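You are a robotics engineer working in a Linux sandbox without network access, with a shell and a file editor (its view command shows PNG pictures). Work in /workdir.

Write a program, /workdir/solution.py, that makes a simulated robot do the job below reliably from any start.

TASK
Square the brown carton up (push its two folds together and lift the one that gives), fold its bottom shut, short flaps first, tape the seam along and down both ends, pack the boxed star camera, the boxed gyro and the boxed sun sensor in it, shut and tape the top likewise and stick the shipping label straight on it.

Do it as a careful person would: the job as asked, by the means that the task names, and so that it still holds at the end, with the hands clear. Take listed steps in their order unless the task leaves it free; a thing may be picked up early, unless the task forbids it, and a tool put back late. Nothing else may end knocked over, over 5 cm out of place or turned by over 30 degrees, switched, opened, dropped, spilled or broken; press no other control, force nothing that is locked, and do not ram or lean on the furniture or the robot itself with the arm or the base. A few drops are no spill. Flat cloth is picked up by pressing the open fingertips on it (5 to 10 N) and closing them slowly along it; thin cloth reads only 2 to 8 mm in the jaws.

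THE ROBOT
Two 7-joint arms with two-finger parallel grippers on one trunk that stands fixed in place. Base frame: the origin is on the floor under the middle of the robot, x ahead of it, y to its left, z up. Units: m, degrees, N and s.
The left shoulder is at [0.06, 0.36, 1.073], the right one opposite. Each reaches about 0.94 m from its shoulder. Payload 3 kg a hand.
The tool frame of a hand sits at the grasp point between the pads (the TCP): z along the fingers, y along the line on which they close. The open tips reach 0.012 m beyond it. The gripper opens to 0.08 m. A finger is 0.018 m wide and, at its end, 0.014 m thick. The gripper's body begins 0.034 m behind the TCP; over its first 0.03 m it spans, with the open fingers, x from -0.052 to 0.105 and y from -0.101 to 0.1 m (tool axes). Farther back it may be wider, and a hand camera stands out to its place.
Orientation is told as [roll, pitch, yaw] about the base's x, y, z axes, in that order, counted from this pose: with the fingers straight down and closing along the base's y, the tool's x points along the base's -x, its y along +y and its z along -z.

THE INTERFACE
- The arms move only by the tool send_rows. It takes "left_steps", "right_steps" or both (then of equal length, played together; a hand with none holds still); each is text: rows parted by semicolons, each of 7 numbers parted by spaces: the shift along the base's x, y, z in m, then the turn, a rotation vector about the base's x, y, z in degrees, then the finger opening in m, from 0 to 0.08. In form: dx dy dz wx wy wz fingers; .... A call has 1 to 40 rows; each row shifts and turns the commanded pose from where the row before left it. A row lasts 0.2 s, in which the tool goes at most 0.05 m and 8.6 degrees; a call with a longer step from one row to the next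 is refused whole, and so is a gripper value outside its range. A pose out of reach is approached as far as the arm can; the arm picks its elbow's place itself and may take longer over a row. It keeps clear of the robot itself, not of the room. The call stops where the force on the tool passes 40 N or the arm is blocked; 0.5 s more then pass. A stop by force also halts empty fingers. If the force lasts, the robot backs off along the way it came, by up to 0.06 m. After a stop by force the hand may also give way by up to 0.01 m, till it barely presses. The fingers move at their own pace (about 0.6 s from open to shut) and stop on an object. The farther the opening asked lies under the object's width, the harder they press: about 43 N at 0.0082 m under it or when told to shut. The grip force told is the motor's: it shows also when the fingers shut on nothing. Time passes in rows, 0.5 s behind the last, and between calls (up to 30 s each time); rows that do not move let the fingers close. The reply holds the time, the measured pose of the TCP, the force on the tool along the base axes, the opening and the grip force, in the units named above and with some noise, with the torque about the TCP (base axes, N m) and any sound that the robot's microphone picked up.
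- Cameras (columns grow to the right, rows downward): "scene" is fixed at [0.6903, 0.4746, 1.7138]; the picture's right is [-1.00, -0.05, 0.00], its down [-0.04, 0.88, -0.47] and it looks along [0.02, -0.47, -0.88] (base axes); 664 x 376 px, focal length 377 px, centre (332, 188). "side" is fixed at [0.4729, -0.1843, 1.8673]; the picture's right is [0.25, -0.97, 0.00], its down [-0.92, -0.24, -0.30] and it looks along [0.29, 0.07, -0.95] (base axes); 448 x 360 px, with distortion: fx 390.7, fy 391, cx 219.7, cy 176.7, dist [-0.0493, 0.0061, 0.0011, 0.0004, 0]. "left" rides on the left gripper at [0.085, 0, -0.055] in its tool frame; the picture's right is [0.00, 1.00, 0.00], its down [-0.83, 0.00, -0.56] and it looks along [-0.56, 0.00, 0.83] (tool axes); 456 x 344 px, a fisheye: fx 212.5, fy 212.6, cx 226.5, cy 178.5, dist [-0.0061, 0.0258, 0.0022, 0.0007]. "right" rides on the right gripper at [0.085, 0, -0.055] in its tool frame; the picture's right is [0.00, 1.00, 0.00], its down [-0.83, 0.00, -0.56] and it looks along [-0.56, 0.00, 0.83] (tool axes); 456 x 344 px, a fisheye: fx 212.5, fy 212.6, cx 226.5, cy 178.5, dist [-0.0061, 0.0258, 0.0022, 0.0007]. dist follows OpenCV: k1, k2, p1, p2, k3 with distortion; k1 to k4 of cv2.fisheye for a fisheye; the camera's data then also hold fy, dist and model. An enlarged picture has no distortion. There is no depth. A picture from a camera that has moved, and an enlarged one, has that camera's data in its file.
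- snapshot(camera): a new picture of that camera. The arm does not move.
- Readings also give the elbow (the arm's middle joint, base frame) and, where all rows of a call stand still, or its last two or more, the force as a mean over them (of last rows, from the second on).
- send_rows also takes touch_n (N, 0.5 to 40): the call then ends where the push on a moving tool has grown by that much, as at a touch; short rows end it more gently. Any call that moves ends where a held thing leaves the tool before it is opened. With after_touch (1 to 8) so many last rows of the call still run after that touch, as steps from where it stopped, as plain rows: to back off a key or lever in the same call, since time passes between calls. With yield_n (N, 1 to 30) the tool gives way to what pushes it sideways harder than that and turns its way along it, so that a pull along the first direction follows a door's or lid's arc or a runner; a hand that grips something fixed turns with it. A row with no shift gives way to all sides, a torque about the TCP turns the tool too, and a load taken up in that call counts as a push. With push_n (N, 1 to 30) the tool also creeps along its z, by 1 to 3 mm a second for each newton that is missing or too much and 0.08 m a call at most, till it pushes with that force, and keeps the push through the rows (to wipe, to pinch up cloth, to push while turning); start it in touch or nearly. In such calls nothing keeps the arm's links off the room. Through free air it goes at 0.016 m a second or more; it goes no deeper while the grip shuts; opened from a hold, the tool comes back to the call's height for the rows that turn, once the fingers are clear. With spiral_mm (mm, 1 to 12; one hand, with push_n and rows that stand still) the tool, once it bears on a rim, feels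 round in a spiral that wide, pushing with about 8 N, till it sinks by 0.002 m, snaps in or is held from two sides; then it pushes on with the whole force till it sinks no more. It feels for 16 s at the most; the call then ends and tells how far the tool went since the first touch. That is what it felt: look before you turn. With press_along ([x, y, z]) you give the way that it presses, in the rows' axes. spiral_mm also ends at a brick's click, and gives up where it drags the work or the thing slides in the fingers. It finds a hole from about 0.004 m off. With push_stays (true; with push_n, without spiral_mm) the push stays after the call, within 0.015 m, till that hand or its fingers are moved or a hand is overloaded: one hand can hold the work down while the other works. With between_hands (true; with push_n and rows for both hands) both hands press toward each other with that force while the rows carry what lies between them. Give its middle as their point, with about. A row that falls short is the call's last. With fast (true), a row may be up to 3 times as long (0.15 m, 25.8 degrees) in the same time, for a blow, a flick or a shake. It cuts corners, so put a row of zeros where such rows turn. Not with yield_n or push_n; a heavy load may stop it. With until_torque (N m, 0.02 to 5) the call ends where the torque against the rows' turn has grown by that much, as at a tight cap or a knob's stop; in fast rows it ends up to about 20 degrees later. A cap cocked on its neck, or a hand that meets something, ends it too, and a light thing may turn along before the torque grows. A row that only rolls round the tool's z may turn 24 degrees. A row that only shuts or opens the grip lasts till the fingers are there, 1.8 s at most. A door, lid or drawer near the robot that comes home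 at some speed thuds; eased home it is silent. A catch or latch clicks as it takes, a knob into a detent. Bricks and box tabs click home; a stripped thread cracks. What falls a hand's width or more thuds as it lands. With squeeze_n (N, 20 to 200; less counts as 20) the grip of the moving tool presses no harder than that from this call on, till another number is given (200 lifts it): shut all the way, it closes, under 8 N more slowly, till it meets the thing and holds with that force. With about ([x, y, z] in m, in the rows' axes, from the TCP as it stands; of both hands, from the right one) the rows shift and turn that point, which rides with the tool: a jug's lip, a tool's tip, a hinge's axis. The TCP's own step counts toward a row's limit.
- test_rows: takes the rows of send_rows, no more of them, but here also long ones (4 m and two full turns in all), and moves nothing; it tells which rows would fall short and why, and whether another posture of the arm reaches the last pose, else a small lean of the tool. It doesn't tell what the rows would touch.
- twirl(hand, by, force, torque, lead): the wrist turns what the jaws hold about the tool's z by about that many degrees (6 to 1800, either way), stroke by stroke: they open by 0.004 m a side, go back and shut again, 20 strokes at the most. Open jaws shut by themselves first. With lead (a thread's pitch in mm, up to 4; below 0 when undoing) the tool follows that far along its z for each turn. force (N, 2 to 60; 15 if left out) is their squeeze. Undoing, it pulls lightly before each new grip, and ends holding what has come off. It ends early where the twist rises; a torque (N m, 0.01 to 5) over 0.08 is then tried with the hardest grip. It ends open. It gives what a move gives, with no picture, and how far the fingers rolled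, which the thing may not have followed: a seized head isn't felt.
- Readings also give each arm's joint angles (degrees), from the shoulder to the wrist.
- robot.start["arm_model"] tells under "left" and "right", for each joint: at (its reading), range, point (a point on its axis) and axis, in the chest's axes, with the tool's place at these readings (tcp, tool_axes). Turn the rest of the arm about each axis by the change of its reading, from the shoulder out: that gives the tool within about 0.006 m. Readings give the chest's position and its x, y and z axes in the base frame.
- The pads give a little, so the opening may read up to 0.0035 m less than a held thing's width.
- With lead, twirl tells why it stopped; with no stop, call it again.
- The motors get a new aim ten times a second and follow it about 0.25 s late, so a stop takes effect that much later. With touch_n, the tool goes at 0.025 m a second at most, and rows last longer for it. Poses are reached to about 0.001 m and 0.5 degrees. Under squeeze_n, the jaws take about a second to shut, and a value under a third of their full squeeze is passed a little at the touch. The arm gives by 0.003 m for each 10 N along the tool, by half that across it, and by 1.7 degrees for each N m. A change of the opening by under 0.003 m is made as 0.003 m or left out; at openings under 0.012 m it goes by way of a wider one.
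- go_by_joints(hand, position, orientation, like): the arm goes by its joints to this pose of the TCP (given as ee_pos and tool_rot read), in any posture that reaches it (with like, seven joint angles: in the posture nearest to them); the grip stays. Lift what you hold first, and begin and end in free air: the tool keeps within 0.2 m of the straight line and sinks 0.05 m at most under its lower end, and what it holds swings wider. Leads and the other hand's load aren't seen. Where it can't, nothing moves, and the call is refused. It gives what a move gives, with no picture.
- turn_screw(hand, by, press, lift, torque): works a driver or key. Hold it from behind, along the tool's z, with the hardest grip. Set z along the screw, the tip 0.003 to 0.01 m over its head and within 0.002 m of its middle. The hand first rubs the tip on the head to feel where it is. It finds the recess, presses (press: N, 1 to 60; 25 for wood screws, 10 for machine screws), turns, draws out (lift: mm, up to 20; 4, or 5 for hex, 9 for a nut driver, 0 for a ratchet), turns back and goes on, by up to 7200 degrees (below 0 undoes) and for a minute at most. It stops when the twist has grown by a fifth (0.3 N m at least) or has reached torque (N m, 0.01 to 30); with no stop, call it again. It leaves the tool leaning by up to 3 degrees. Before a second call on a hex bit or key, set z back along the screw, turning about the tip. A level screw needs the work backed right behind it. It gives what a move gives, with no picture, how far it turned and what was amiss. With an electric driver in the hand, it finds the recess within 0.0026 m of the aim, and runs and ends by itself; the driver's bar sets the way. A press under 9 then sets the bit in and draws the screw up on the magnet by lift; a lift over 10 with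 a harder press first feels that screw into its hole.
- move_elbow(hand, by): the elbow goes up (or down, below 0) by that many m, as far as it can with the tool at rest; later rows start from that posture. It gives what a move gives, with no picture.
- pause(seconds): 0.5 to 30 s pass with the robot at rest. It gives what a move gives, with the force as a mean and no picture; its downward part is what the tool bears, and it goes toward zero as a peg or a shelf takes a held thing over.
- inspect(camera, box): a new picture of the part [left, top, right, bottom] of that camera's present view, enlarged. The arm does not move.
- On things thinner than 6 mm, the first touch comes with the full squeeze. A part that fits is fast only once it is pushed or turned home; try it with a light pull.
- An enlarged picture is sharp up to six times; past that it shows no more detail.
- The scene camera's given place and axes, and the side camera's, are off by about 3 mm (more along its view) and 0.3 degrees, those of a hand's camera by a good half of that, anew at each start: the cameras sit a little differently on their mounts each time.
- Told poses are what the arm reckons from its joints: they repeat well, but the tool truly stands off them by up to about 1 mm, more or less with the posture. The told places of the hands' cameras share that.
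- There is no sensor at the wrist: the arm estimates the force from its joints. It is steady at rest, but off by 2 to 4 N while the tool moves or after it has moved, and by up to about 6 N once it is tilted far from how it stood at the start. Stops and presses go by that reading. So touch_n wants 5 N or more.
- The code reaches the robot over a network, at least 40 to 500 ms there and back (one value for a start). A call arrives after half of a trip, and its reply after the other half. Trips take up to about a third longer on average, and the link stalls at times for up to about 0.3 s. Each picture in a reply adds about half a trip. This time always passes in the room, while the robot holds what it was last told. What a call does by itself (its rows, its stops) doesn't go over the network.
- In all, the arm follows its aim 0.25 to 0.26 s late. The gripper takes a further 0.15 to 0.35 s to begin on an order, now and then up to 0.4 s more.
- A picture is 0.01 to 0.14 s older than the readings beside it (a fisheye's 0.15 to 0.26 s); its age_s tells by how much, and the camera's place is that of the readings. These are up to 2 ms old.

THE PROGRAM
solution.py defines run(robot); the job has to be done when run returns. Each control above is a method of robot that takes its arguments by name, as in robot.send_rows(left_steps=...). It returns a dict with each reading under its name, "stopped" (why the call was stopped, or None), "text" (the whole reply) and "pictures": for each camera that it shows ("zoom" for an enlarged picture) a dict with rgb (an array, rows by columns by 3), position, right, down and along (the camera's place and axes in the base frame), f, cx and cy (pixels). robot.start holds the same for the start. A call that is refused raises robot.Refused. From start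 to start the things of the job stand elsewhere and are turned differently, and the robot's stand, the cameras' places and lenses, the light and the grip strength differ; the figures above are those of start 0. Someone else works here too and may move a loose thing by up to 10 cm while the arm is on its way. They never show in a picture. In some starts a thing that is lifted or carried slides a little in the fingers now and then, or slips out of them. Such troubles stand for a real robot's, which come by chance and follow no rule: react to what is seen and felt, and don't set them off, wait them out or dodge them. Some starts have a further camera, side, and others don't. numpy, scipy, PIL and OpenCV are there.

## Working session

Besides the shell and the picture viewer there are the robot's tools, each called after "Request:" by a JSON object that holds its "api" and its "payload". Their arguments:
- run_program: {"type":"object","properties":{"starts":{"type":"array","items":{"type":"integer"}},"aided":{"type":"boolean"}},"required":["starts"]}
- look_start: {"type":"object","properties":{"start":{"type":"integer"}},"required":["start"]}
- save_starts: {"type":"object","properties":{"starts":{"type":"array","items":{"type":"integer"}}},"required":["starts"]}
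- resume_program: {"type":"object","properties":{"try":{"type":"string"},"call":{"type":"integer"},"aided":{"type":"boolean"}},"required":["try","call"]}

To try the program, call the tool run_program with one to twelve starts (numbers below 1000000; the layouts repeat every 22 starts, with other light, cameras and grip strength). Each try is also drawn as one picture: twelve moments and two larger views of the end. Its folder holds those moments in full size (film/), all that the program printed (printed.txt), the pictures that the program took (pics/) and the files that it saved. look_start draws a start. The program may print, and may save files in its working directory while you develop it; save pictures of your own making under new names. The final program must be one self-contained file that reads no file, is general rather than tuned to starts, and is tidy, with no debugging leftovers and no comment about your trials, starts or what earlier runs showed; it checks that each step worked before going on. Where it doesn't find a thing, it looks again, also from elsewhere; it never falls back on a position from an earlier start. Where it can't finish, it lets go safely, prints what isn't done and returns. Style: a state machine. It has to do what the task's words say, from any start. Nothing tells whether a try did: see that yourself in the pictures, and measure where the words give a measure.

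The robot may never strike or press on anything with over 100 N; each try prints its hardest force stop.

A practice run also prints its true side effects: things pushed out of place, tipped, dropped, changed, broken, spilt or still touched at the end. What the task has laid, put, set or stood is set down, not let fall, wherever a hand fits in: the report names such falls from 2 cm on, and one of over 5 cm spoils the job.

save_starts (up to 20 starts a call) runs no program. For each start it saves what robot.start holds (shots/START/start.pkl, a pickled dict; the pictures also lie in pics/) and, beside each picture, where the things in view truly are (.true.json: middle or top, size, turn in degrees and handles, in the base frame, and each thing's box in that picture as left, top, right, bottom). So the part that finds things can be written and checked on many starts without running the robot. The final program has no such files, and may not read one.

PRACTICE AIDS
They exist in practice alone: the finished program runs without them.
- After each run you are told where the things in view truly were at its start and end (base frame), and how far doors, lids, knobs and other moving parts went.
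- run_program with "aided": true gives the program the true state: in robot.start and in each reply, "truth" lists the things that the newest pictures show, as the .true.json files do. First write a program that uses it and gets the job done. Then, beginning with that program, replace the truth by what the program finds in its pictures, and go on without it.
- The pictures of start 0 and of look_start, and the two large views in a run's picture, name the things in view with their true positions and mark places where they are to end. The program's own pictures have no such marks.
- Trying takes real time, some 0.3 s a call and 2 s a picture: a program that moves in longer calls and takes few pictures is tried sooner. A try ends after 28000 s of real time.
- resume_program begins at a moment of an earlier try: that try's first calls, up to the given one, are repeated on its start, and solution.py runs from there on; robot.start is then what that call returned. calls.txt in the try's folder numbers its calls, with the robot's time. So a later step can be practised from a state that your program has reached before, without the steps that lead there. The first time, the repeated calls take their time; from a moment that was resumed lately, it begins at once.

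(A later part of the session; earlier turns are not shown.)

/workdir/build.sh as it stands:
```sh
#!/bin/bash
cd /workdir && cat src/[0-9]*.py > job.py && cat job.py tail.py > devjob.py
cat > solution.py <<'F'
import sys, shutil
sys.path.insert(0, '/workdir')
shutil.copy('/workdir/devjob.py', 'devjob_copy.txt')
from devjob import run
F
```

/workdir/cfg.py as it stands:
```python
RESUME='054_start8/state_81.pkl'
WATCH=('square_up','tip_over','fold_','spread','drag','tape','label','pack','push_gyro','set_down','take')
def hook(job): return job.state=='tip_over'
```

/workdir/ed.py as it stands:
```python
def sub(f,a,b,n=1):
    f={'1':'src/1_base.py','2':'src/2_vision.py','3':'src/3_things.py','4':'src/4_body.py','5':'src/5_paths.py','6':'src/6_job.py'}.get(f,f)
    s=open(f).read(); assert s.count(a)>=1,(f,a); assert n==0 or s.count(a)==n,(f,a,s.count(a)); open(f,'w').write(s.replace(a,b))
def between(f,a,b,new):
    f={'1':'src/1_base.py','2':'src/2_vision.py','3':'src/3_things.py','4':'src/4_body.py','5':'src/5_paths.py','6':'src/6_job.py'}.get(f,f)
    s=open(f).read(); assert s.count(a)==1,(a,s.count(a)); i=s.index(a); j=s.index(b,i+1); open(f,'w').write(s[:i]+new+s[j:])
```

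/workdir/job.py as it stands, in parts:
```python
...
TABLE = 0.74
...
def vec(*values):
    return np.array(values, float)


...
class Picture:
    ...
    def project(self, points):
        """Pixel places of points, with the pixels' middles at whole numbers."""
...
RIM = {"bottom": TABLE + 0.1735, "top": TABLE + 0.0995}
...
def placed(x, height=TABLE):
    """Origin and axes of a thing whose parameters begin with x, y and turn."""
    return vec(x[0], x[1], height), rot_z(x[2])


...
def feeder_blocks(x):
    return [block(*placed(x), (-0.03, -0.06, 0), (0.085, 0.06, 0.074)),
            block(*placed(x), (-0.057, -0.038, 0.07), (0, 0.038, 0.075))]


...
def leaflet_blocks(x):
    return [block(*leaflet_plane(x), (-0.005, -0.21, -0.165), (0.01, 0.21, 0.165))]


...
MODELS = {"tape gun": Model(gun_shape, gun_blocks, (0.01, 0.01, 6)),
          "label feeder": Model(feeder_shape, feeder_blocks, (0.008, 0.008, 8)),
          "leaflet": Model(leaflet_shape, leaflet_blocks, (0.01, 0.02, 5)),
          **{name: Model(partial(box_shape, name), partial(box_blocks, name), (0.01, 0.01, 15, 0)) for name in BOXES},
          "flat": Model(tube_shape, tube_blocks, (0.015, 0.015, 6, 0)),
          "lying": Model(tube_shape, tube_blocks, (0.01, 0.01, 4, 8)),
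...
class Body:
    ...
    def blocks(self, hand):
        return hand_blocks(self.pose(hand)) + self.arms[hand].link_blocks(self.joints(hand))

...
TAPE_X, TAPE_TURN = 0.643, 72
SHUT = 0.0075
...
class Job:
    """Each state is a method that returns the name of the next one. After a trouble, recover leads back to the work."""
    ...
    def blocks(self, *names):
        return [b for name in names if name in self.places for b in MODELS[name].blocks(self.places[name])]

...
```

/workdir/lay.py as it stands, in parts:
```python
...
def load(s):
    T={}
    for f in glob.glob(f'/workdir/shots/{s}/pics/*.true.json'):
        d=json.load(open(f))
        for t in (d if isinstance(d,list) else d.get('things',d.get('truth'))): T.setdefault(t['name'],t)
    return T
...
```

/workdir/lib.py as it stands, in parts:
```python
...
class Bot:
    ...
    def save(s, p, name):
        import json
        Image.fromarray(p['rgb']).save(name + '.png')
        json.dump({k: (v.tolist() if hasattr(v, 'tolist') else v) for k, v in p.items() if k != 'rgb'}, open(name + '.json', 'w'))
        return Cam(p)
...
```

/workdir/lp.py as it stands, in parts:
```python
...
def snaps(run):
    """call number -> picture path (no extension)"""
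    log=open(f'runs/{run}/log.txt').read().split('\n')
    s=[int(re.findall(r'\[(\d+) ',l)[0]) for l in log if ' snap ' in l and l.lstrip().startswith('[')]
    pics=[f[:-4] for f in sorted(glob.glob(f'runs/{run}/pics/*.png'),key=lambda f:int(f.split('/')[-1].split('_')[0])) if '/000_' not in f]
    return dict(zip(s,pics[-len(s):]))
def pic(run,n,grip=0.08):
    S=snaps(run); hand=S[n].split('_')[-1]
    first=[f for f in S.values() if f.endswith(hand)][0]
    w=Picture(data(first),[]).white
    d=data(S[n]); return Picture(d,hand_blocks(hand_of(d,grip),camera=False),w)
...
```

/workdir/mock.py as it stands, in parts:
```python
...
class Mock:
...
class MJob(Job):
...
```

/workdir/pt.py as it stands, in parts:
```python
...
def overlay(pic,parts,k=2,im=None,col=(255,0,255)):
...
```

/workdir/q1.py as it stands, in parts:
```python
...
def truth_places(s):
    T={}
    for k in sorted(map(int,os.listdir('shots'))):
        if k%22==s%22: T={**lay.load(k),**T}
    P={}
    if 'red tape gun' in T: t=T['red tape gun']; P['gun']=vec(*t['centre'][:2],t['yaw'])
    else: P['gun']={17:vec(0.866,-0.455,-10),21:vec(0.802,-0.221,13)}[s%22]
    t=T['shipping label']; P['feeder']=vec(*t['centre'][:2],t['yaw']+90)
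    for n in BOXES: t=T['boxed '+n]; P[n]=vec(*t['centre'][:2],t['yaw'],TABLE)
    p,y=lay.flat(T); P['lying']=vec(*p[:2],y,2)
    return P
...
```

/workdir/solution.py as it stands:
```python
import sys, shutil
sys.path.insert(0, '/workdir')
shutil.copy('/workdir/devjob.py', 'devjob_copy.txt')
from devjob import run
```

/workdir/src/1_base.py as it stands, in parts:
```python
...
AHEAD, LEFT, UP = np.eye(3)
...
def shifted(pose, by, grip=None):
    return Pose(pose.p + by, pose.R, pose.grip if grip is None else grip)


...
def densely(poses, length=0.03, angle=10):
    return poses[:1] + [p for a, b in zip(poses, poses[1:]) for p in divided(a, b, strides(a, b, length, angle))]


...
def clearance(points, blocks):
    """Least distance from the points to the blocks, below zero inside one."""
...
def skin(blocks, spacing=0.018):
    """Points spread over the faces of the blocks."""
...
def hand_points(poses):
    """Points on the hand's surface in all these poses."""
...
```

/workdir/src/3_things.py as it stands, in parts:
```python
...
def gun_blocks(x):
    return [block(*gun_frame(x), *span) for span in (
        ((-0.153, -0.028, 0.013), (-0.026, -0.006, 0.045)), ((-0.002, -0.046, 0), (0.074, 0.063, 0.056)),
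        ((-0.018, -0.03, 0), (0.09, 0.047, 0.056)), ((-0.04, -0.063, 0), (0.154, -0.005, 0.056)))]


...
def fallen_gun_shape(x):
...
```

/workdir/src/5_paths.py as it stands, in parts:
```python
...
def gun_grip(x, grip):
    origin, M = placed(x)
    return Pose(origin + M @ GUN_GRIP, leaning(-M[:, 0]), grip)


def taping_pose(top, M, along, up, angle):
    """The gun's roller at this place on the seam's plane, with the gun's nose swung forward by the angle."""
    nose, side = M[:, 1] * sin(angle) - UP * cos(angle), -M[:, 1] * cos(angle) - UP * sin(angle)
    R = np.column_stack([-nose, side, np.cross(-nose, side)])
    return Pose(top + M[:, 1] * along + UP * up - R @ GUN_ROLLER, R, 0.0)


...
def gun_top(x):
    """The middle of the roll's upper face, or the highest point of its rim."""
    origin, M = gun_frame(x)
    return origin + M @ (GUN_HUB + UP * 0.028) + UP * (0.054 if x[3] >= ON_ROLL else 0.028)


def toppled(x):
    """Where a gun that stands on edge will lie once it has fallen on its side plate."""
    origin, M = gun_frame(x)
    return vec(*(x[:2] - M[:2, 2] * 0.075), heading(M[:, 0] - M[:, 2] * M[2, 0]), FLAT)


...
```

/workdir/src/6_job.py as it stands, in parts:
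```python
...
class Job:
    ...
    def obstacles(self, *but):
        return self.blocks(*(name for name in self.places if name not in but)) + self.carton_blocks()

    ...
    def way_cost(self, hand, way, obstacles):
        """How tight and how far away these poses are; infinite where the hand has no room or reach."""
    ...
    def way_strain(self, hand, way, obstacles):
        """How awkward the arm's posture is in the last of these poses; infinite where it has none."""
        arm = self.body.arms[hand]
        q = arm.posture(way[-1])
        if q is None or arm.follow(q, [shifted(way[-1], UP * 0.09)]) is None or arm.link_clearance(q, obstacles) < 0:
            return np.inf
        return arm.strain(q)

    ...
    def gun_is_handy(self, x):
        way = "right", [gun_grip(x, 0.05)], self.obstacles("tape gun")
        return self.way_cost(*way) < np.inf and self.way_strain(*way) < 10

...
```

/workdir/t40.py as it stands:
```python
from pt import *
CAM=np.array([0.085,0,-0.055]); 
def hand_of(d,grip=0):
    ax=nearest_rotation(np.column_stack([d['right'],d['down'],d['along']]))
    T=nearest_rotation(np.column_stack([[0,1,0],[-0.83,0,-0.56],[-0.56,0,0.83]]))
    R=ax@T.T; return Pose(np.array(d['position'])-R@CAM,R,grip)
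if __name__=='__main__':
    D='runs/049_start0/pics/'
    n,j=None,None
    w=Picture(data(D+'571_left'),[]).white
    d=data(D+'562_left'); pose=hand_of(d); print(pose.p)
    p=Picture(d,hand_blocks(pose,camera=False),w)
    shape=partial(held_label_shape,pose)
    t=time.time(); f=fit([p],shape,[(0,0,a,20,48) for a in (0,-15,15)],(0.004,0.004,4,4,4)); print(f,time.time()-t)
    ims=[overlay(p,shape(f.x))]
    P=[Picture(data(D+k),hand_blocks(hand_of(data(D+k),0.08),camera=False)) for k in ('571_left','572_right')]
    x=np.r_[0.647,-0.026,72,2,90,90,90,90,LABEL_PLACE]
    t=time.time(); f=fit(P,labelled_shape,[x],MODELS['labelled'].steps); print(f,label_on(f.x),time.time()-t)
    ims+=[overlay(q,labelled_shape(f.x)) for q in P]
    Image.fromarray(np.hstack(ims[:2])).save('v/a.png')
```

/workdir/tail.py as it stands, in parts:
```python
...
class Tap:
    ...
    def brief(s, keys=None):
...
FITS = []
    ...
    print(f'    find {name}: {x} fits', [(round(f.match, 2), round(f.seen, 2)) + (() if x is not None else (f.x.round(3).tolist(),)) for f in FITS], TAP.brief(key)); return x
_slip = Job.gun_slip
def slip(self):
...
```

```bash
cd /workdir; cat src/4_body.py; sed -n 95,253p src/2_vision.py; cat mall.sh; cat lp.py pt.py
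```

```text
# ---------------------------------------------------------------- moving

FULL_SQUEEZE = 200


class Knock(Trouble):
    """An arm has run into something, which is not to be repeated often."""


def trouble_from(stop):
    return Knock(stop) if "limit" in stop or "blocked" in stop else Trouble(stop)


def solo(hand, *poses):
    return [{hand: pose} for pose in poses]


def both_shifted(step, up=0.0, outward=0.0):
    return {hand: shifted(pose, UP * up + LEFT * SIDE[hand] * outward) for hand, pose in step.items()}


class Body:
    """The robot. A step of a move gives a pose for one hand or for both."""

    ROW_TIME = 0.2
    SAFE_HEIGHT = 1.07

    def __init__(self, robot):
        self.robot, self.readings = robot, dict(robot.start)
        self.arms = {hand: Arm(robot.start, hand) for hand in HANDS}
        self.aim = {hand: gripping(self.pose(hand), OPEN) for hand in HANDS}
        self.load = {hand: np.empty((0, 3)) for hand in HANDS}
        self.white, self.heard, self.squeeze = {}, "", FULL_SQUEEZE

    def pose(self, hand):
        turn = Rotation.from_euler("xyz", self.readings[hand + "_tool_rot"], degrees=True).as_matrix()
        return Pose(vec(*self.readings[hand + "_ee_pos"]), turn @ FINGERS_DOWN, self.readings[hand + "_grip_width"])

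    def joints(self, hand):
        return vec(*self.readings[hand + "_joint angles"])

    def force(self, hand):
        return vec(*self.readings[hand + "_force"])

    def blocks(self, hand):
        return hand_blocks(self.pose(hand)) + self.arms[hand].link_blocks(self.joints(hand))

    def wait(self, seconds):
        self.readings.update(self.robot.pause(seconds=seconds))

    def look(self, *hands):
        return [self.picture(hand, self.robot.snapshot(camera=hand)["pictures"][hand]) for hand in hands]

    def picture(self, hand, data):
        picture = Picture(data, hand_blocks(self.pose(hand), camera=False) + self.blocks(OTHER[hand]),
                          self.white.get(hand))
        self.white[hand] = picture.white
        return picture

    def move(self, steps, speed=0.24, spin=42, dwell=0, touch=None, squeeze=FULL_SQUEEZE):
        """Go straight from step to step. With touch, tell whether a push of that many newtons ended the move."""
        paths = {hand: [self.aim[hand]] for hand in HANDS if any(hand in step for step in steps)}
        for step in steps:
            ends = {hand: step.get(hand, path[-1]) for hand, path in paths.items()}
            n = max(strides(paths[h][-1], ends[h], speed * self.ROW_TIME, spin * self.ROW_TIME) for h in paths)
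            for hand, path in paths.items():
                path += divided(path[-1], ends[hand], n)
        for path in paths.values():
            path += path[-1:] * dwell
        for first in range(0, len(path) - 1, 40):
            if self.send({hand: path[first:first + 41] for hand, path in paths.items()}, touch, squeeze):
                return True
        return False

    def persist(self, steps, **how):
        """A move that must not be left half way: after one knock, it goes on slowly from where the hands are."""
        try:
            self.move(steps, **how)
        except Knock:
            distances = [sum(np.linalg.norm(pose.p - self.aim[hand].p) for hand, pose in step.items()) for step in steps]
            self.move(steps[np.argmin(distances):], speed=0.03)

    def holds(self, hand):
        return len(self.load[hand]) > 0

    def send(self, paths, touch, squeeze):
        def row(hand, a, b):
            return " ".join(f"{v:.5f}" for v in (*(b.p - a.p), *rot_vector(b.R @ a.R.T), 0 if self.holds(hand) else b.grip))

        rows = {hand + "_steps": "; ".join(map(partial(row, hand), path, path[1:])) for hand, path in paths.items()}
        limits = {"touch_n": touch, "squeeze_n": squeeze if squeeze != self.squeeze else None}
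        reply = self.robot.send_rows(**rows, **{name: limit for name, limit in limits.items() if limit})
        self.squeeze = squeeze
        self.readings.update(reply)
        self.heard = " ".join(line for line in reply["text"].splitlines() if line.startswith("heard"))
        self.aim.update({hand: path[-1] for hand, path in paths.items()})
        short = any(np.linalg.norm(self.pose(hand).p - self.aim[hand].p) > 0.025 for hand in paths)
        if not reply["stopped"] and not short:
            return False
        self.aim = {hand: gripping(self.pose(hand), self.aim[hand].grip) for hand in HANDS}
        if touch and "as much as was asked" in (reply["stopped"] or ""):
            return True
        raise trouble_from(reply["stopped"] or "a pose is out of reach")

    def set_grip(self, hand, grip):
        self.move(solo(hand, gripping(self.aim[hand], grip)), dwell=3)

    def let_go(self, hand, opening):
        self.load[hand] = np.empty((0, 3))
        self.set_grip(hand, opening)

    def back_off(self):
        """Free the hands from whatever they touch and raise them. A hand that holds something goes straight up."""
        for hand in HANDS:
            if not self.holds(hand):
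                self.set_grip(hand, min(self.pose(hand).grip + 0.015, OPEN))
        self.move([{hand: shifted(aim, UP * 0.025 - aim.R[:, 2] * (0 if self.holds(hand) else 0.02))
                    for hand, aim in self.aim.items()}], speed=0.05)
        self.move([{hand: self.arms[hand].lifted(aim, self.SAFE_HEIGHT) for hand, aim in self.aim.items()}], speed=0.12)

    def go_by_joints(self, hand, pose, like, splits=3):
        """Go to the pose in a posture like this one; in two legs where the tool would dip or the robot finds no way."""
        arm = self.arms[hand]
        postures = np.linspace(self.joints(hand), like, 13)
        heights = [arm.forward(q)[0][2] for q in postures]
        level = min(heights[0], heights[-1])
        if splits < 2 or min(heights) > level - 0.03:
            try:
                return self.swing_to(hand, pose, like)
            except self.robot.Refused:
                if not splits:
                    raise
        self.go_by_joints(hand, arm.lifted(Pose(*arm.forward(postures[6])[:2], 0), level), postures[6], splits - 1)
        self.go_by_joints(hand, pose, like, splits - 1)

    def swing_to(self, hand, pose, like):
        angles = Rotation.from_matrix(pose.R @ FINGERS_DOWN).as_euler("xyz", degrees=True)
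        reply = self.robot.go_by_joints(hand=hand, position=pose.p.tolist(), orientation=angles.tolist(),
                                        like=[float(a) for a in like])
        self.readings.update(reply)
        arrived = not reply["stopped"] and strides(self.pose(hand), pose, 0.004, 2) == 1
        self.aim[hand] = gripping(pose if arrived else self.pose(hand), self.aim[hand].grip)
        if reply["stopped"]:
            raise trouble_from(reply["stopped"])

    def swept(self, hand, poses):
        return np.vstack([hand_points(poses)] + [pose.p + self.load[hand] @ pose.R.T for pose in poses])

    def route(self, hand, goal, obstacles):
        """Three poses that lead to the goal, as low as is clear of the obstacles."""
        start, arm = self.aim[hand], self.arms[hand]
        needed = min(0.03, clearance(self.swept(hand, [start, goal]), obstacles)) - 0.004
        for height in (0, 0.92, 0.97, 1.02, 1.07, 1.12):
            route = [arm.lifted(start, height), arm.lifted(goal, height), goal]
            if clearance(self.swept(hand, densely([start, *route])), obstacles) >= needed:
                break
        return route

    def low_route(self, hand, goal, obstacles):
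        """Poses that carry a thing to the goal, no higher over the table and the obstacles than it has to be."""
        start, arm = self.aim[hand], self.arms[hand]
        way, overreach = densely([start, goal], 0.035, 12), max(map(arm.overreach, (start, goal)))

        def over(pose, up):
            return arm.drawn_in(shifted(pose, UP * up), overreach)

        def is_clear(pose):
            points = self.swept(hand, [pose])
            return points[:, 2].min() > TABLE + 0.035 and clearance(points, obstacles) > 0.025

        ups = [next((up for up in np.arange(0, 0.3, 0.012) if is_clear(over(pose, up))), 0.3) for pose in way]
        return [over(pose, max(up - 0.03 * max(abs(i - j) - 1, 0) for j, up in enumerate(ups)))
                for i, pose in enumerate(way)] + [goal]

    def travel(self, goals, obstacles, like=None):
        """Bring the hands to their goals through free air, by the joints where rows would end in a poor posture."""
        routes = {}
        for hand, goal in goals.items():
            arm, plan = self.arms[hand], self.low_route if self.holds(hand) else self.route
            route = plan(hand, goal, obstacles)
            best = arm.posture(goal) if like is None else arm.inverse(goal, like, ease=0)
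            if best is None:
                raise Trouble("a pose is out of reach")
            reached = arm.follow(self.joints(hand), route)
            if reached is None or like is not None or arm.strain(reached) > arm.strain(best) + 2:
                self.change_posture(hand, goal, best)
                route = plan(hand, goal, obstacles)
            routes[hand] = route
        self.move([{hand: pose for hand, pose in zip(routes, poses) if pose} for poses in itertools.zip_longest(*routes.values())])
        self.aim.update({hand: gripping(self.pose(hand), goal.grip) for hand, goal in goals.items()})

    def change_posture(self, hand, goal, posture):
        """High above the table, go by the joints to a pose from which rows lead to the goal in this posture."""
        def ways_aloft(pose, q):
            for outward in (0.25, 0.1, -1):
                x, y, z = pose.p
                aloft = Pose(vec(min(x, 0.72), SIDE[hand] * max(SIDE[hand] * y, outward), max(z, self.SAFE_HEIGHT)), *pose[1:])
                way = [arm.lifted(pose, 0.95), arm.drawn_in(aloft)]
                reached = arm.follow(q, way)
                if reached is not None:
                    return way, reached
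            return [arm.lifted(pose, 1.0)], q

        arm = self.arms[hand]
        self.move(solo(hand, *ways_aloft(self.aim[hand], self.joints(hand))[0]))
        way, like = ways_aloft(goal, posture)
        self.go_by_joints(hand, way[-1], like)

    def keep_posture(self, hand, like=None):
        """Where the arm has drifted from its best posture, or from the one asked for, bring it back in place."""
        arm, pose, q = self.arms[hand], self.aim[hand], self.joints(hand)
        best = arm.posture(pose) if like is None else arm.inverse(pose, like, ease=0)
        if best is not None and (arm.strain(q) > arm.strain(best) + 1.5 if like is None else np.abs(q - best).max() > 20):
            self.go_by_joints(hand, pose, best)
        enter, leave = middle - span, middle + span
        enter = np.maximum(np.maximum(enter[..., 0], enter[..., 1]), enter[..., 2])
        hit |= np.minimum(np.minimum(leave[..., 0], leave[..., 1]), leave[..., 2]) > np.maximum(enter, 0)
    return hit


class Solid(list):
    """Parts of a thing that may be seen from any side, and so are painted from the farthest to the nearest."""


class Window:
    """The part of a picture round a thing, as a pinhole view that scores outlines drawn into it.

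    A pixel scores +1 for a colour that it has, -1 for one that it lacks, and 0 where something else is in the way.
    """

    SIZE = 240

    def __init__(self, picture, middle, radius, colours, hidden, decoys):
        distance = np.linalg.norm(middle - picture.eye)
        self.eye, self.axes = picture.eye, axes_from((middle - picture.eye) / distance, picture.axes[:, 1] + 1e-3)
        reach = min(radius / np.sqrt(max(distance ** 2 - radius ** 2, 1e-6)), 1.5)
        self.focal = self.SIZE / 2 / reach
        self.pixel = distance / self.focal
        u, v = np.meshgrid(*[np.arange(self.SIZE) - self.SIZE / 2] * 2)
        points = self.eye + np.stack([u, v, np.full_like(u, self.focal)], -1) @ self.axes.T * self.pixel

        def covered(blocks):
            coarse = hits(self.eye, points[::2, ::2], blocks).astype(np.uint8)
            return cv2.resize(cv2.dilate(coarse, np.ones((2, 2))), u.shape, interpolation=cv2.INTER_NEAREST) > 0

        known = (picture.sample(picture.maps["lit"], points) > 0.9) & ~covered(picture.hidden + hidden)
        vivid, decoy = picture.sample(picture.maps["vivid"], points), covered(decoys)
        self.scores = {}
        for colour in colours:
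            has = picture.sample(picture.maps[colour], points)
            score = (2 * has - 1) * known * (1 - (vivid - has).clip(0))
            score[decoy] = score[decoy].clip(None, 0)
            self.scores[colour] = cv2.GaussianBlur(score.astype(np.float32), (0, 0), 1.0)

    def masks(self, parts):
        """Where each colour shows when the convex parts are painted in their order."""
        if isinstance(parts, Solid):
            parts = sorted(parts, key=lambda part: -np.linalg.norm(part[1].mean(0) - self.eye))
        seen = (np.vstack([points for _, points in parts]) - self.eye) @ self.axes
        uv = (seen[:, :2] / seen[:, 2:].clip(0.01) * self.focal + self.SIZE / 2).clip(-2000, 2000)
        uv, first = np.rint(uv * 16).astype(np.int32), 0
        canvas, numbers = np.zeros((self.SIZE, self.SIZE), np.uint8), {c: i + 1 for i, c in enumerate(self.scores)}
        for colour, points in parts:
            cv2.fillConvexPoly(canvas, cv2.convexHull(uv[first:first + len(points)]), numbers.get(colour, 0), shift=4)
            first += len(points)
        return {colour: canvas == number for colour, number in numbers.items()}

    def score(self, parts):
        return sum(self.scores[c][mask].sum() for c, mask in self.masks(parts).items()) * self.pixel ** 2

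    def agreement(self, parts):
        """Areas that agree with the outline, that disagree in and just round it, and of the whole outline."""
        right = wrong = whole = 0
        for colour, mask in self.masks(parts).items():
            score = self.scores[colour]
            around = (cv2.dilate(mask.astype(np.uint8), np.ones((21, 21))) > 0) & ~mask
            right += score[mask].clip(0).sum()
            wrong += score[around].clip(0).sum() - score[mask].clip(None, 0).sum()
            whole += mask.sum()
        return vec(right, wrong, whole) * self.pixel ** 2


Fit = namedtuple("Fit", "x match seen")


def climb(value, x, steps, halvings):
    """Pattern search for the greatest value near x."""
    x, steps = np.array(x, float), np.array(steps, float)
    best = value(x)
    for _ in range(halvings):
        for _ in range(12):
            before = x
            for move in np.diag(steps)[steps > 0]:
                for trial in (x + move, x - move):
                    if (v := value(trial)) > best:
                        x, best = trial, v
                        break
            if x is before:
                break
            if (v := value(2 * x - before)) > best:
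                x, best = 2 * x - before, v
        steps = steps / 2
    return best, x


def fit(pictures, shape, guesses, steps, hidden=(), decoys=(), stiffness=1):
    """The parameters with which shape(x), a list of coloured convex parts, best explains the pictures.

    The stiffer a parameter, the more evidence it takes to move it from the first guess.
    """
    def windows(xs, margin):
        parts = [part for x in xs for part in shape(x)]
        points = np.vstack([p for _, p in parts])
        middle = (points.min(0) + points.max(0)) / 2
        radius = np.linalg.norm(points - middle, axis=1).max() + margin
        colours = sorted({c for c, _ in parts if c})
        return [Window(p, middle, radius, colours, list(hidden), list(decoys)) for p in pictures]

    def valuer(views, guess):
        expected = np.where(np.greater(stiffness, 1), guesses[0], guess)

        def value(x):
            parts = shape(x)
            return sum(w.score(parts) for w in views) - 3e-6 * (np.abs(x - expected) * stiffness / steps.clip(1e-9)).sum()
        return value

    guesses, steps = np.array(guesses, float), np.array(steps, float)
    views = windows(guesses, 0.04)
    x = max((climb(valuer(views, g), g, steps, 3) for g in guesses), key=lambda found: found[0])[1]
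    views = windows([x], 0.015)
    x = climb(valuer(views, x), x, steps / 4, 5)[1]
    areas = np.array([w.agreement(shape(x)) for w in views])
    right, wrong, _ = areas.sum(0)
    return Fit(x, right / (right + wrong + 1e-9), (areas[:, 0] / (areas[:, 2] + 1e-9)).max())


class Outline:
    """The edge of a held thing's colour as the hand's camera saw it at the grip, to tell how it has slipped since."""

    STEPS = vec(0.004, 0.004, 4)
    STIFFNESS = vec(0.17, 0.17, 0.03)

    def __init__(self, picture, pose, colour, part):
        self.colour = colour
        self.tool = Pose((pose.p - picture.eye) @ picture.axes, picture.axes.T @ pose.R, 0)
        points = skin([part._replace(half=part.half + 0.003)], 0.0015)
        depths = self.depths(picture, self.edges(picture), points)
        on_edge = np.abs(depths) < 0.8
        self.points, self.gripped = (points[on_edge] - pose.p) @ pose.R, depths[on_edge]

    def edges(self, picture):
        """How many pixels deep each pixel lies in the colour, below zero outside it."""
        inside = (picture.maps[self.colour] > 0.5).astype(np.uint8)
        return cv2.distanceTransform(inside, cv2.DIST_L2, 5) - cv2.distanceTransform(1 - inside, cv2.DIST_L2, 5)

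    @staticmethod
    def depths(picture, edges, points):
        lit, depths = (picture.sample(image, points[None])[0] for image in (picture.maps["lit"], edges))
        return np.where((lit > 0.99) & ~hits(picture.eye, points, picture.hidden, 0.002), depths, np.nan)

    def slip(self, picture):
        """The thing's shift along the tool's x and z and its turn between the pads; None if it is not seen there."""
        edges = self.edges(picture)
        pose = Pose(picture.eye + picture.axes @ self.tool.p, picture.axes @ self.tool.R, 0)

        def value(slip):
            held = slipped(pose, slip)
            errors = self.depths(picture, edges, held.p + self.points @ held.R.T) - self.gripped
            return -np.nan_to_num(np.log1p(errors ** 2), nan=1.5).mean() - np.abs(slip / self.STEPS) @ self.STIFFNESS

        guesses = itertools.product((0,), (0, -0.006, 0.006), (0, -6, 6, -15, 15))
        best, slip = max((climb(value, guess, self.STEPS, 6) for guess in guesses), key=lambda found: found[0])
        return slip if best > -2.4 else None
./build.sh; (python3 mock.py 0 1 2 3 4 5 6 7 8 9 10 > m1.txt 2>&1 &  python3 mock.py 11 12 13 14 15 16 17 18 19 20 21 > m2.txt 2>&1; wait); cat m1.txt m2.txt | cut -c1-330
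from t40 import *
import re,glob
def snaps(run):
    """call number -> picture path (no extension)"""
    log=open(f'runs/{run}/log.txt').read().split('\n')
    s=[int(re.findall(r'\[(\d+) ',l)[0]) for l in log if ' snap ' in l and l.lstrip().startswith('[')]
    pics=[f[:-4] for f in sorted(glob.glob(f'runs/{run}/pics/*.png'),key=lambda f:int(f.split('/')[-1].split('_')[0])) if '/000_' not in f]
    return dict(zip(s,pics[-len(s):]))
def pic(run,n,grip=0.08):
    S=snaps(run); hand=S[n].split('_')[-1]
    first=[f for f in S.values() if f.endswith(hand)][0]
    w=Picture(data(first),[]).white
    d=data(S[n]); return Picture(d,hand_blocks(hand_of(d,grip),camera=False),w)
def mp(p,*names,k=1):
    return cv2.resize((np.dstack([p.maps[n] for n in names]+[p.maps['red']*0]*(3-len(names)))*255).clip(0,255).astype(np.uint8),None,fx=k,fy=k)
"""offline perception helpers"""
import json,pickle,time,sys
import job; from job import *
from PIL import Image
np.set_printoptions(precision=4,suppress=True,linewidth=200)
def data(path):
    p=json.load(open(path+'.json')); p['rgb']=np.array(Image.open(path+'.png').convert('RGB')); return p
def pose_of(L,h): return Pose(np.array(L[h+'_ee_pos']),Rotation.from_euler('xyz',L[h+'_tool_rot'],degrees=True).as_matrix()@FINGERS_DOWN,L[h+'_grip_width'])
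def overlay(pic,parts,k=2,im=None,col=(255,0,255)):
    if im is None: im=cv2.resize(pic.rgb.clip(0,255).astype(np.uint8),None,fx=k,fy=k,interpolation=cv2.INTER_CUBIC)
    for c,P in parts:
        from scipy.spatial import ConvexHull
        Q=np.vstack([P[i]*(1-t)+P[j]*t for i in range(len(P)) for j in range(i) for t in (0,.25,.5,.75,1)]) if len(P)<=8 else P
        uv=((pic.project(Q)+0.5)*k-0.5); h=cv2.convexHull(np.rint(uv*16).astype(np.int32))
        cv2.polylines(im,[h],True,col,1,cv2.LINE_AA,shift=4)
    return im
```

```bash
cd /workdir; python3 - <<'E'
s=open('q1.py').read()
s=s.replace("P['gun']=vec(*t['centre'][:2],t['yaw'])","P['gun']=vec(*t['centre'][:2],t['yaw'],0)").replace("vec(0.866,-0.455,-10),21:vec(0.802,-0.221,13)","vec(0.866,-0.455,-10,0),21:vec(0.802,-0.221,13,0)").replace("t['yaw'],TABLE)","t['yaw'],0,TABLE)")
open('q1.py','w').write(s)
s=open('tail.py').read()
s=s.replace("_slip = Job.gun_slip","""_ff = find_fallen
def find_fallen(name, *a, **k):
    del FITS[:]; x = _ff(name, *a, **k)
    best = sorted(FITS, key=lambda f: -f.match * f.seen)[:4]
    print(f'    find_fallen {name}: {x} fits', [(round(f.match, 2), round(f.seen, 2), f.x.round(3).tolist()) for f in best], TAP.brief(('gun',) if 'gun' in name else (name,))); return x
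_slip = Job.gun_slip""")
open('tail.py','w').write(s)
E
./build.sh; python3 - <<'E'
from pt import *
for st in range(4):
    x=vec(0.8,0,0,st)
    P=np.vstack([p for _,p in fallen_gun_shape(x)])
    print(st,[ (c,round(p[:,2].min()-TABLE,4)) for c,p in fallen_gun_shape(x)], 'top',gun_top(x), 'toppled',toppled(x) if st>1 else '')
E
bash mall.sh | grep -v "joints?"
```

```text
0 [('red', np.float64(0.013)), ('red', np.float64(0.056)), ('card', np.float64(0.005)), ('red', np.float64(0.004)), (None, np.float64(-0.002)), ('card', np.float64(0.005)), ('card', np.float64(0.005))] top [0.836  0.0085 0.796 ] toppled 
1 [('red', np.float64(0.011)), ('red', np.float64(0.0)), ('card', np.float64(0.003)), ('red', np.float64(0.052)), (None, np.float64(0.058)), ('card', np.float64(0.003)), ('card', np.float64(0.003))] top [ 0.836  -0.0085  0.796 ] toppled 
2 [('red', np.float64(0.0)), ('red', np.float64(0.0171)), ('card', np.float64(0.0002)), ('red', np.float64(0.0171)), (None, np.float64(0.0112)), ('card', np.float64(0.0459)), ('card', np.float64(0.1339))] top [0.8367 0.     0.8479] toppled [  0.8    -0.075 -20.9     0.   ]
3 [('red', np.float64(0.0001)), ('red', np.float64(0.0207)), ('card', np.float64(0.0038)), ('red', np.float64(0.0207)), (None, np.float64(0.0069)), ('card', np.float64(0.0049)), ('card', np.float64(0.0001))] top [0.8348 0.     0.8515] toppled [0.8   0.075 6.4   0.   ]
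0 last finish y 0.02 -0.03 0.02 t 699 cpu 9 gyro:l0 (0.62 0.39 0) sun :l0 (0.74 0.50 270) tape:r0 (0.77 -0.36 0) tape:r0 (0.77 -0.36 0) gyro:l28 sun :l28 star:r12 tape:r0 (0.76 -0.35 -7) {'take_label': 2}
1 last finish y 0.02 0.0 0.02 t 660 cpu 7 tape:r0 (0.80 -0.32 0) tape:r0 (0.80 -0.32 0) gyro:l28 sun :l28 star:r12 tape:r0 (0.70 -0.21 4) {'take_label': 2}
2 last finish y 0.02 -0.04 0.02 t 668 cpu 7 star:r-10 (0.70 -0.52 45) tape:r0 (0.80 -0.32 0) tape:r0 (0.80 -0.32 0) gyro:l28 sun :l28 star:r12 tape:r0 (0.76 -0.26 8) {'tape': -7, 'take_label': 2}
3 last finish y 0.02 0.0 0.02 t 675 cpu 8 star:r0 (0.66 -0.44 225) tape:r0 (0.80 -0.32 0) tape:r0 (0.80 -0.32 0) gyro:l28 sun :l28 star:r12 tape:r0 (0.81 -0.23 2) {'take_label': 2}
4 last finish y 0.02 -0.03 0.02 t 672 cpu 8 gyro:l0R (0.58 0.54 135) tape:r0 (0.71 -0.35 0) tape:r0 (0.71 -0.35 0) gyro:l28 sun :l28 star:r12 tape:r0 (0.71 -0.31 8) {'take_label': 2}
5 last finish y 0.02 -0.05 0.02 t 686 cpu 9 gyro:l0R (0.58 0.36 180) sun :l10 (0.58 0.50 225) tape:r0 (0.80 -0.36 0) tape:r0 (0.80 -0.36 0) gyro:l28 sun :l28 star:r12 tape:r0 (0.72 -0.36 6) {'tape': 3, 'take_label': 2}
6 last finish y 0.02 -0.02 0.02 t 689 cpu 9 sun :l40 (0.62 0.48 45) tape:r0 (0.80 -0.45 5) tape:r0 (0.80 -0.45 5) gyro:l28 sun :l28 star:r12 tape:r0 (0.75 -0.25 5) {'take_label': 2}
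7 last finish y 0.02 -0.03 0.02 t 674 cpu 8 gyro:l-10L (0.70 0.45 225) tape:r0 (0.80 -0.32 0) tape:r0 (0.80 -0.32 0) gyro:l28 sun :l28 star:r12 tape:r0 (0.80 -0.24 27) {'take_label': 2}
8 last finish y 0.02 -0.03 0.02 t 672 cpu 9 sun :l0 (0.74 0.55 0) tape:r0 (0.80 -0.32 0) tape:r0 (0.80 -0.32 0) gyro:l28 sun :l28 star:r12 tape:r0 (0.74 -0.25 16) {'take_label': 2}
9 last finish y 0.02 0.03 0.02 t 713 cpu 10 gyro:l0 (0.62 0.38 45) sun :l-20 (0.66 0.52 180) tape:r0 (0.80 -0.49 0) star:r0 (0.58 -0.41 0) tape:r0 (0.80 -0.49 0) gyro:l28 sun :l28 star:r12 tape:r0 (0.70 -0.21 0) {'make_room': 8, 'take_label': 2}
10 last finish y 0.02 0.01 0.02 t 669 cpu 8 star:r0 (0.70 -0.52 45) tape:r0 (0.80 -0.32 0) tape:r0 (0.80 -0.32 0) gyro:l28 sun :l28 star:r12 tape:r0 (0.78 -0.21 5) {'square_up': 8, 'take_label': 2}
11 last finish y 0.02 -0.02 0.02 t 702 cpu 10 gyro:l0R (0.62 0.38 315) sun :l40 (0.74 0.59 0) tape:r0 (0.80 -0.32 0) tape:r0 (0.80 -0.32 0) gyro:l28 sun :l28 star:r12 tape:r0 (0.75 -0.25 5) {'take_label': 2}
12 last finish y 0.02 -0.03 0.02 t 675 cpu 8 gyro:l0 (0.70 0.38 270) tape:r0 (0.80 -0.32 0) tape:r0 (0.80 -0.32 0) gyro:l28 sun :l28 star:r12 tape:r0 (0.73 -0.26 5) {'take_label': 2}
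13 last finish y 0.02 -0.03 0.02 t 687 cpu 9 gyro:l0R (0.70 0.45 315) sun :l0 (0.58 0.38 225) tape:r0 (0.80 -0.32 0) tape:r0 (0.80 -0.32 0) gyro:l28 sun :l28 star:r12 tape:r0 (0.78 -0.27 12) {'take_label': 2}
14 last finish y -0.05 -0.03 -0.05 t 689 cpu 9 gyro:l-10 (0.58 0.29 180) sun :r-20 (0.58 -0.45 180) tape:r0 (0.80 -0.38 -10) tape:r0 (0.80 -0.38 -10) gyro:l28 sun :r28 star:r12 tape:r0 (0.76 -0.34 -10) {'take_label': 2}
15 last finish y 0.02 -0.03 0.02 t 674 cpu 9 gyro:l0 (0.62 0.38 135) sun :l20 (0.70 0.52 180) tape:r0 (0.84 -0.34 -12) gyro:l28 sun :l28 star:r12 tape:r0 (0.84 -0.34 -12) {'take_label': 2}
16 last finish y 0.02 -0.01 0.02 t 689 cpu 9 gyro:l0 (0.70 0.48 0) star:r0 (0.70 -0.52 225) tape:r0 (0.80 -0.32 0) tape:r0 (0.80 -0.32 0) gyro:l28 sun :l28 star:r12 tape:r0 (0.75 -0.24 10) {'take_label': 2}
17 last finish y 0.02 -0.03 0.02 t 698 cpu 8 gyro:r40L (0.58 -0.45 45) sun :l0 (0.74 0.36 270) tape:r0 (0.87 -0.46 -10) gyro:r28 sun :l28 star:r12 tape:r0 (0.87 -0.46 -10) {'take_label': 2}
18 last finish y 0.02 -0.03 0.02 t 673 cpu 8 star:r0 (0.70 -0.52 315) tape:r0 (0.80 -0.32 0) tape:r0 (0.80 -0.32 0) gyro:l28 sun :l28 star:r12 tape:r0 (0.74 -0.27 4) {'take_label': 2}
19 last finish y 0.02 -0.03 0.02 t 714 cpu 10 gyro:l0 (0.70 0.39 0) sun :l0R (0.58 0.50 90) star:r-30 (0.78 -0.59 0) tape:r0 (0.77 -0.38 -4) tape:r0 (0.77 -0.38 -4) gyro:l28 sun :l28 star:r12 tape:r0 (0.74 -0.36 -4) {'make_room': 8, 'take_label': 2}
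20 last finish y 0.02 0.01 0.02 t 705 cpu 8 gyro:l40 (0.58 0.59 135) tape:r0 (0.80 -0.32 0) tape:r0 (0.80 -0.32 0) gyro:l28 sun :l28 star:r12 tape:r0 (0.77 -0.21 12) {'take_label': 2}
21 last finish y 0.02 -0.02 0.02 t 691 cpu 8 sun :l40 (0.78 0.59 135) tape:r0 (0.80 -0.32 0) tape:r0 (0.80 -0.32 0) gyro:l28 sun :l28 star:r12 tape:r0 (0.80 -0.23 20) {'take_label': 2}
```

```bash
cd /workdir; cat > t61.py <<'E'
from lp import *
import job
F=[]
_fit=job.fit
def f(*a,**k):
    r=_fit(*a,**k); F.append(r); return r
job.fit=f
ims=[]
for run,calls in (('054_start21',(109,110)),('054_start21',(112,113)),('051_start17',(163,164)),('051_start17',(166,167))):
    S=snaps(run); calls=[c for c in calls if c in S]
    P=[pic(run,c) for c in calls]
    log=open(f'runs/{run}/log.txt').read()
    import pickle,glob
    st=sorted(int(re.findall(r'state_(\d+)',g)[0]) for g in glob.glob(f'runs/{run}/state_*.pkl'))
    k=max(s for s in st if s<calls[0])
    class U(pickle.Unpickler):
        def find_class(s,m,n): return getattr(job,n) if m=='devjob' else super().find_class(m,n)
    n,J=U(open(f'runs/{run}/state_{k}.pkl','rb')).load()
    cb=MODELS[J.form].blocks(J.carton); hid=feeder_blocks(J.places['label feeder'])+cb; dec=leaflet_blocks(J.places['leaflet'])+cb
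    del F[:]; t=time.time(); x=find_fallen('tape gun',P,hid,dec)
    print(run,calls,x,round(time.time()-t,1),len(F),[(round(f.match,2),round(f.seen,2),f.x.round(3).tolist()) for f in sorted(F,key=lambda f:-f.match*f.seen)[:8]])
    if x is not None:
        im=overlay(P[-1],fallen_gun_shape(x),k=3); c=(P[-1].project(placed(x)[0][None])[0]*3).astype(int)
        im=np.pad(im,((300,300),(300,300),(0,0))); ims.append(im[c[1]+50:c[1]+500,c[0]+50:c[0]+550])
Image.fromarray(np.vstack([np.hstack(ims[:2]),np.hstack((ims[2:]+[ims[0]*0]*2)[:2])])).save('v/a.png')
E
python3 t61.py; python3 mock.py 2 | grep -v joints | grep -i "close\|tape"
```

```text
054_start21 [109, 110] [  0.9038  -0.261  160.8236   2.    ] 2.8 12 [(np.float64(0.77), np.float64(0.82), [0.904, -0.261, 160.824, 2.0]), (np.float64(0.77), np.float64(0.82), [0.904, -0.261, -199.445, 2.0]), (np.float64(0.49), np.float64(0.52), [0.899, -0.262, -199.445, 3.0]), (np.float64(0.49), np.float64(0.51), [0.898, -0.262, 160.199, 3.0]), (np.float64(0.32), np.float64(0.47), [1.01, -0.275, -188.32, 0.0]), (np.float64(0.31), np.float64(0.48), [1.007, -0.269, 177.761, 0.0]), (np.float64(0.32), np.float64(0.45), [0.924, -0.273, -190.226, 1.0]), (np.float64(0.32), np.float64(0.45), [0.925, -0.274, 169.699, 1.0])]
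054_start21 [112, 113] [  0.9056  -0.2609 159.5183   2.    ] 3.5 16 [(np.float64(0.67), np.float64(0.69), [0.906, -0.261, 159.518, 2.0]), (np.float64(0.67), np.float64(0.69), [0.905, -0.261, -200.083, 2.0]), (np.float64(0.53), np.float64(0.55), [0.899, -0.263, 161.5, 3.0]), (np.float64(0.53), np.float64(0.54), [0.899, -0.262, 161.331, 3.0]), (np.float64(0.41), np.float64(0.44), [0.899, -0.274, 131.781, 2.0]), (np.float64(0.31), np.float64(0.34), [0.929, -0.259, 137.518, 0.0]), (np.float64(0.28), np.float64(0.36), [0.897, -0.236, 158.268, 1.0]), (np.float64(0.26), np.float64(0.31), [0.901, -0.284, 117.0, 0.0])]
tape 228 cpu 0.4 {'l': (2.0, ''), 'r': (8.5, [12, -28, 8, 171, 123, 71, -3])} 0.035
check_tape 243 cpu 0.3 {'l': (1.1, ''), 'r': (0.9, '')} 0.043
   close tape right -0.007 [ 0.8569 -0.2497  0.9691] [ 0.8891 -0.12    0.9357] ['leaflet']
tape 560 cpu 0.4 {'l': (3.0, ''), 'r': (8.5, [12, -28, 8, 171, 123, 71, -3])} -0.007
check_tape 576 cpu 0.2 {'l': (1.4, ''), 'r': (0.9, '')} 0.043
2 last finish y 0.02 -0.04 0.02 t 668 cpu 8 star:r-10 (0.70 -0.52 45) tape:r0 (0.80 -0.32 0) tape:r0 (0.80 -0.32 0) gyro:l28 sun :l28 star:r12 tape:r0 (0.76 -0.26 8) {'tape': -7, 'take_label': 2}Traceback (most recent call last):
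  File "/workdir/t61.py", line 18, in <module>
    n,J=U(open(f'runs/{run}/state_{k}.pkl','rb')).load()
        ~~~~~~~~~~~~~~~~~~~~~~~~~~~~~~~~~~~~~~~~~~~~~~^^
TypeError: Grasp.__new__() takes 5 positional arguments but 6 were given
```

```bash
cd /workdir; sed -i "s/^    class U(pickle.Unpickler):/    job.Grasp=lambda *a: None\n    class G(tuple):\n        def __new__(c,*a): return tuple.__new__(c,a)\n    job.Grasp=G\n    class U(pickle.Unpickler):/; s/(round(f.match,2),round(f.seen,2)/(round(float(f.match),2),round(float(f.seen),2)/; s/\[:8\]\])/[:5]])/" t61.py; python3 t61.py; cat > t62.py <<'E'
from pt import *
for leaf,ty in (((1.01,.065,-16),-0.04),((1.003,-.006,-5),0.03),((1.026,.047,-17),-0.05),((1.009,.11,-5),0)):
  B=leaflet_blocks(vec(*leaf))
  for form in RIM:
    top,M=placed(vec(TAPE_X,ty,TAPE_TURN),RIM[form]+SHUT); ac=M[:,0]
    way=densely([taping_pose(top-ac*0.16,M,-0.15,-0.01,30),taping_pose(top,M,-0.147,-0.05,30),taping_pose(top,M,-0.14,-0.05,30)],0.03,10)
    g=gun_grip(vec(0.8,0,0,0),0); load=(skin(gun_blocks(vec(0.8,0,0,0)),0.03)-g.p)@g.R
    print(leaf,form,[round(clearance(hand_points([p]),B)*1000) for p in way],[round(clearance(p.p+load@p.R.T,B)*1000) for p in way])
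E
python3 t62.py; grep -n "def hand_blocks" -A22 src/1_base.py; grep -i "leaflet\|stand" runs/054_start21/*.txt | head -5 | cut -c1-300
```

```text
054_start21 [109, 110] [  0.9038  -0.261  160.8236   2.    ] 2.7 12 [(0.77, 0.82, [0.904, -0.261, 160.824, 2.0]), (0.77, 0.82, [0.904, -0.261, -199.445, 2.0]), (0.49, 0.52, [0.899, -0.262, -199.445, 3.0]), (0.49, 0.51, [0.898, -0.262, 160.199, 3.0]), (0.32, 0.47, [1.01, -0.275, -188.32, 0.0])]
054_start21 [112, 113] [  0.9056  -0.2609 159.5183   2.    ] 3.4 16 [(0.67, 0.69, [0.906, -0.261, 159.518, 2.0]), (0.67, 0.69, [0.905, -0.261, -200.083, 2.0]), (0.53, 0.55, [0.899, -0.263, 161.5, 3.0]), (0.53, 0.54, [0.899, -0.262, 161.331, 3.0]), (0.41, 0.44, [0.899, -0.274, 131.781, 2.0])]
051_start17 [163, 164] [   0.8091   -0.2853 -168.2811    1.    ] 1.6 8 [(0.86, 0.79, [0.809, -0.285, -168.281, 1.0]), (0.86, 0.79, [0.809, -0.286, -168.147, 1.0]), (0.47, 0.42, [0.799, -0.263, -188.781, 2.0]), (0.46, 0.41, [0.8, -0.26, -187.897, 2.0]), (0.36, 0.36, [0.808, -0.279, -187.281, 0.0])]
051_start17 [166, 167] [   0.8086   -0.2853 -168.5947    1.    ] 2.4 12 [(0.7, 0.62, [0.809, -0.285, -168.595, 1.0]), (0.7, 0.62, [0.809, -0.285, 191.186, 1.0]), (0.7, 0.62, [0.807, -0.286, -168.077, 1.0]), (0.32, 0.28, [0.766, -0.252, -144.39, 2.0]), (0.31, 0.28, [0.766, -0.249, -143.845, 2.0])]
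(1.01, 0.065, -16) bottom [199, 176, 149, 122, 96, 69, 43, 45] [144, 118, 93, 69, 47, 35, 31, 37]
(1.01, 0.065, -16) top [174, 149, 125, 103, 83, 64, 37, 37] [134, 107, 80, 53, 26, 0, -7, -7]
(1.003, -0.006, -5) bottom [124, 107, 96, 87, 79, 71, 62, 68] [113, 105, 96, 88, 80, 71, 63, 68]
(1.003, -0.006, -5) top [87, 66, 52, 44, 36, 27, 19, 24] [70, 61, 53, 45, 36, 28, 19, 25]
(1.026, 0.047, -17) bottom [202, 175, 149, 122, 96, 70, 46, 50] [146, 121, 97, 74, 56, 47, 43, 48]
(1.026, 0.047, -17) top [177, 153, 130, 109, 88, 61, 35, 35] [133, 106, 79, 52, 25, 3, -1, 5]
(1.009, 0.11, -5) bottom [225, 198, 172, 145, 119, 94, 70, 74] [163, 138, 115, 94, 76, 66, 57, 63]
(1.009, 0.11, -5) top [198, 174, 152, 126, 98, 71, 44, 44] [138, 111, 85, 59, 36, 22, 14, 19]
165:def hand_blocks(pose, camera=True):
166-    w = pose.grip / 2
167-    spans = [((-0.024, -0.102, -0.07), (0.024, 0.102, -0.034)), ((-0.032, -0.1, -0.11), (0.032, 0.1, -0.065)),
168-             ((-0.052, -0.017, -0.082), (-0.02, 0.017, -0.045)), ((-0.046, -0.046, -0.21), (0.046, 0.046, -0.11))]
169-    for side in (-1, 1):
170-        spans += [((-0.01, side * w, -0.012), (0.01, side * (w + 0.015), 0.012)),
171-                  ((-0.011, side * (w + 0.003), -0.034), (0.011, side * (w + 0.027), -0.01))]
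172-    if camera:
173-        spans += [((0.075, -0.015, -0.082), (0.11, 0.015, -0.049)), ((0.03, -0.01, -0.105), (0.09, 0.01, -0.07))]
174-    return [block(pose.p, pose.R, *span) for span in spans]
175-
176-
177-HAND_SKINS = {}
178-
179-
180-def hand_points(poses):
181-    """Points on the hand's surface in all these poses."""
182-    points = []
183-    for pose in poses:
184-        grip = round(pose.grip, 2)
185-        if grip not in HAND_SKINS:
186-            HAND_SKINS[grip] = skin(hand_blocks(Pose(np.zeros(3), np.eye(3), grip)))
187-        points.append(pose.p + HAND_SKINS[grip] @ pose.R.T)
runs/054_start21/devjob_copy.txt:def leaflet_plane(x):
runs/054_start21/devjob_copy.txt:def leaflet_blocks(x):
runs/054_start21/devjob_copy.txt:    return [block(*leaflet_plane(x), (-0.005, -0.21, -0.165), (0.01, 0.21, 0.165))]
runs/054_start21/devjob_copy.txt:def leaflet_shape(x):
runs/054_start21/devjob_copy.txt:    return [("card", corners(block(*leaflet_plane(x), (0, low, -0.148), (0, high, -0.078))))
```

```bash
cd /workdir; cat > t63.py <<'E'
import sys; sys.argv=['x']
from mock import *
for n in range(22):
    r=Mock(n); j=MJob(r); P=truth_places(n); j.carton=P.pop('lying'); P['tape gun']=P.pop('gun'); P['label feeder']=P.pop('feeder'); j.places=P
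    x=P['tape gun']; way="right",[gun_grip(x,0.05)],j.obstacles('tape gun')
    print(n,round(j.way_cost(*way),1),round(j.way_strain(*way),1),end=' | ')
E
python3 t63.py; cat > cfg.py <<'E'
RESUME=None
WATCH=('square_up','tip_over','fold_','spread','drag','tape','label','pack','push_gyro','set_down','take','_gun','tumble')
def hook(job): return False
E
./build.sh
```

```text
0 0 0.5 | 1 0 0.5 | 2 0 0.5 | 3 0 0.7 | 4 0 0.4 | 5 0 0.4 | 6 0 0.5 | 7 0 0.6 | 8 0 0.4 | 9 0 0.5 | 10 0 0.6 | 11 0 0.5 | 12 0 0.4 | 13 0 0.5 | 14 0 0.5 | 15 0 0.8 | 16 0 0.5 | 17 0.6 1.2 | 18 0 0.4 | 19 0 0.4 | 20 inf 0.5 | 21 2.7 0.7 | 
```

```bash
cd /workdir; python3 - <<'E'
from ed import *
sub('6','way = "right", [gun_grip(x, 0.05)], self.obstacles("tape gun")','way = "right", [shifted(gun_grip(x, 0.05), UP * 0.005)], self.obstacles("tape gun")')
E
./build.sh; python3 t63.py; cp -r src src_bak5
```

```text
0 0 0.5 | 1 0 0.5 | 2 0 0.5 | 3 0 0.7 | 4 0 0.4 | 5 0 0.4 | 6 0 0.5 | 7 0 0.6 | 8 0 0.4 | 9 0 0.5 | 10 0 0.6 | 11 0 0.5 | 12 0 0.4 | 13 0 0.5 | 14 0 0.5 | 15 0 0.8 | 16 0 0.5 | 17 0.6 1.2 | 18 0 0.4 | 19 0 0.4 | 20 inf 0.5 | 21 2.7 0.7 | 
```

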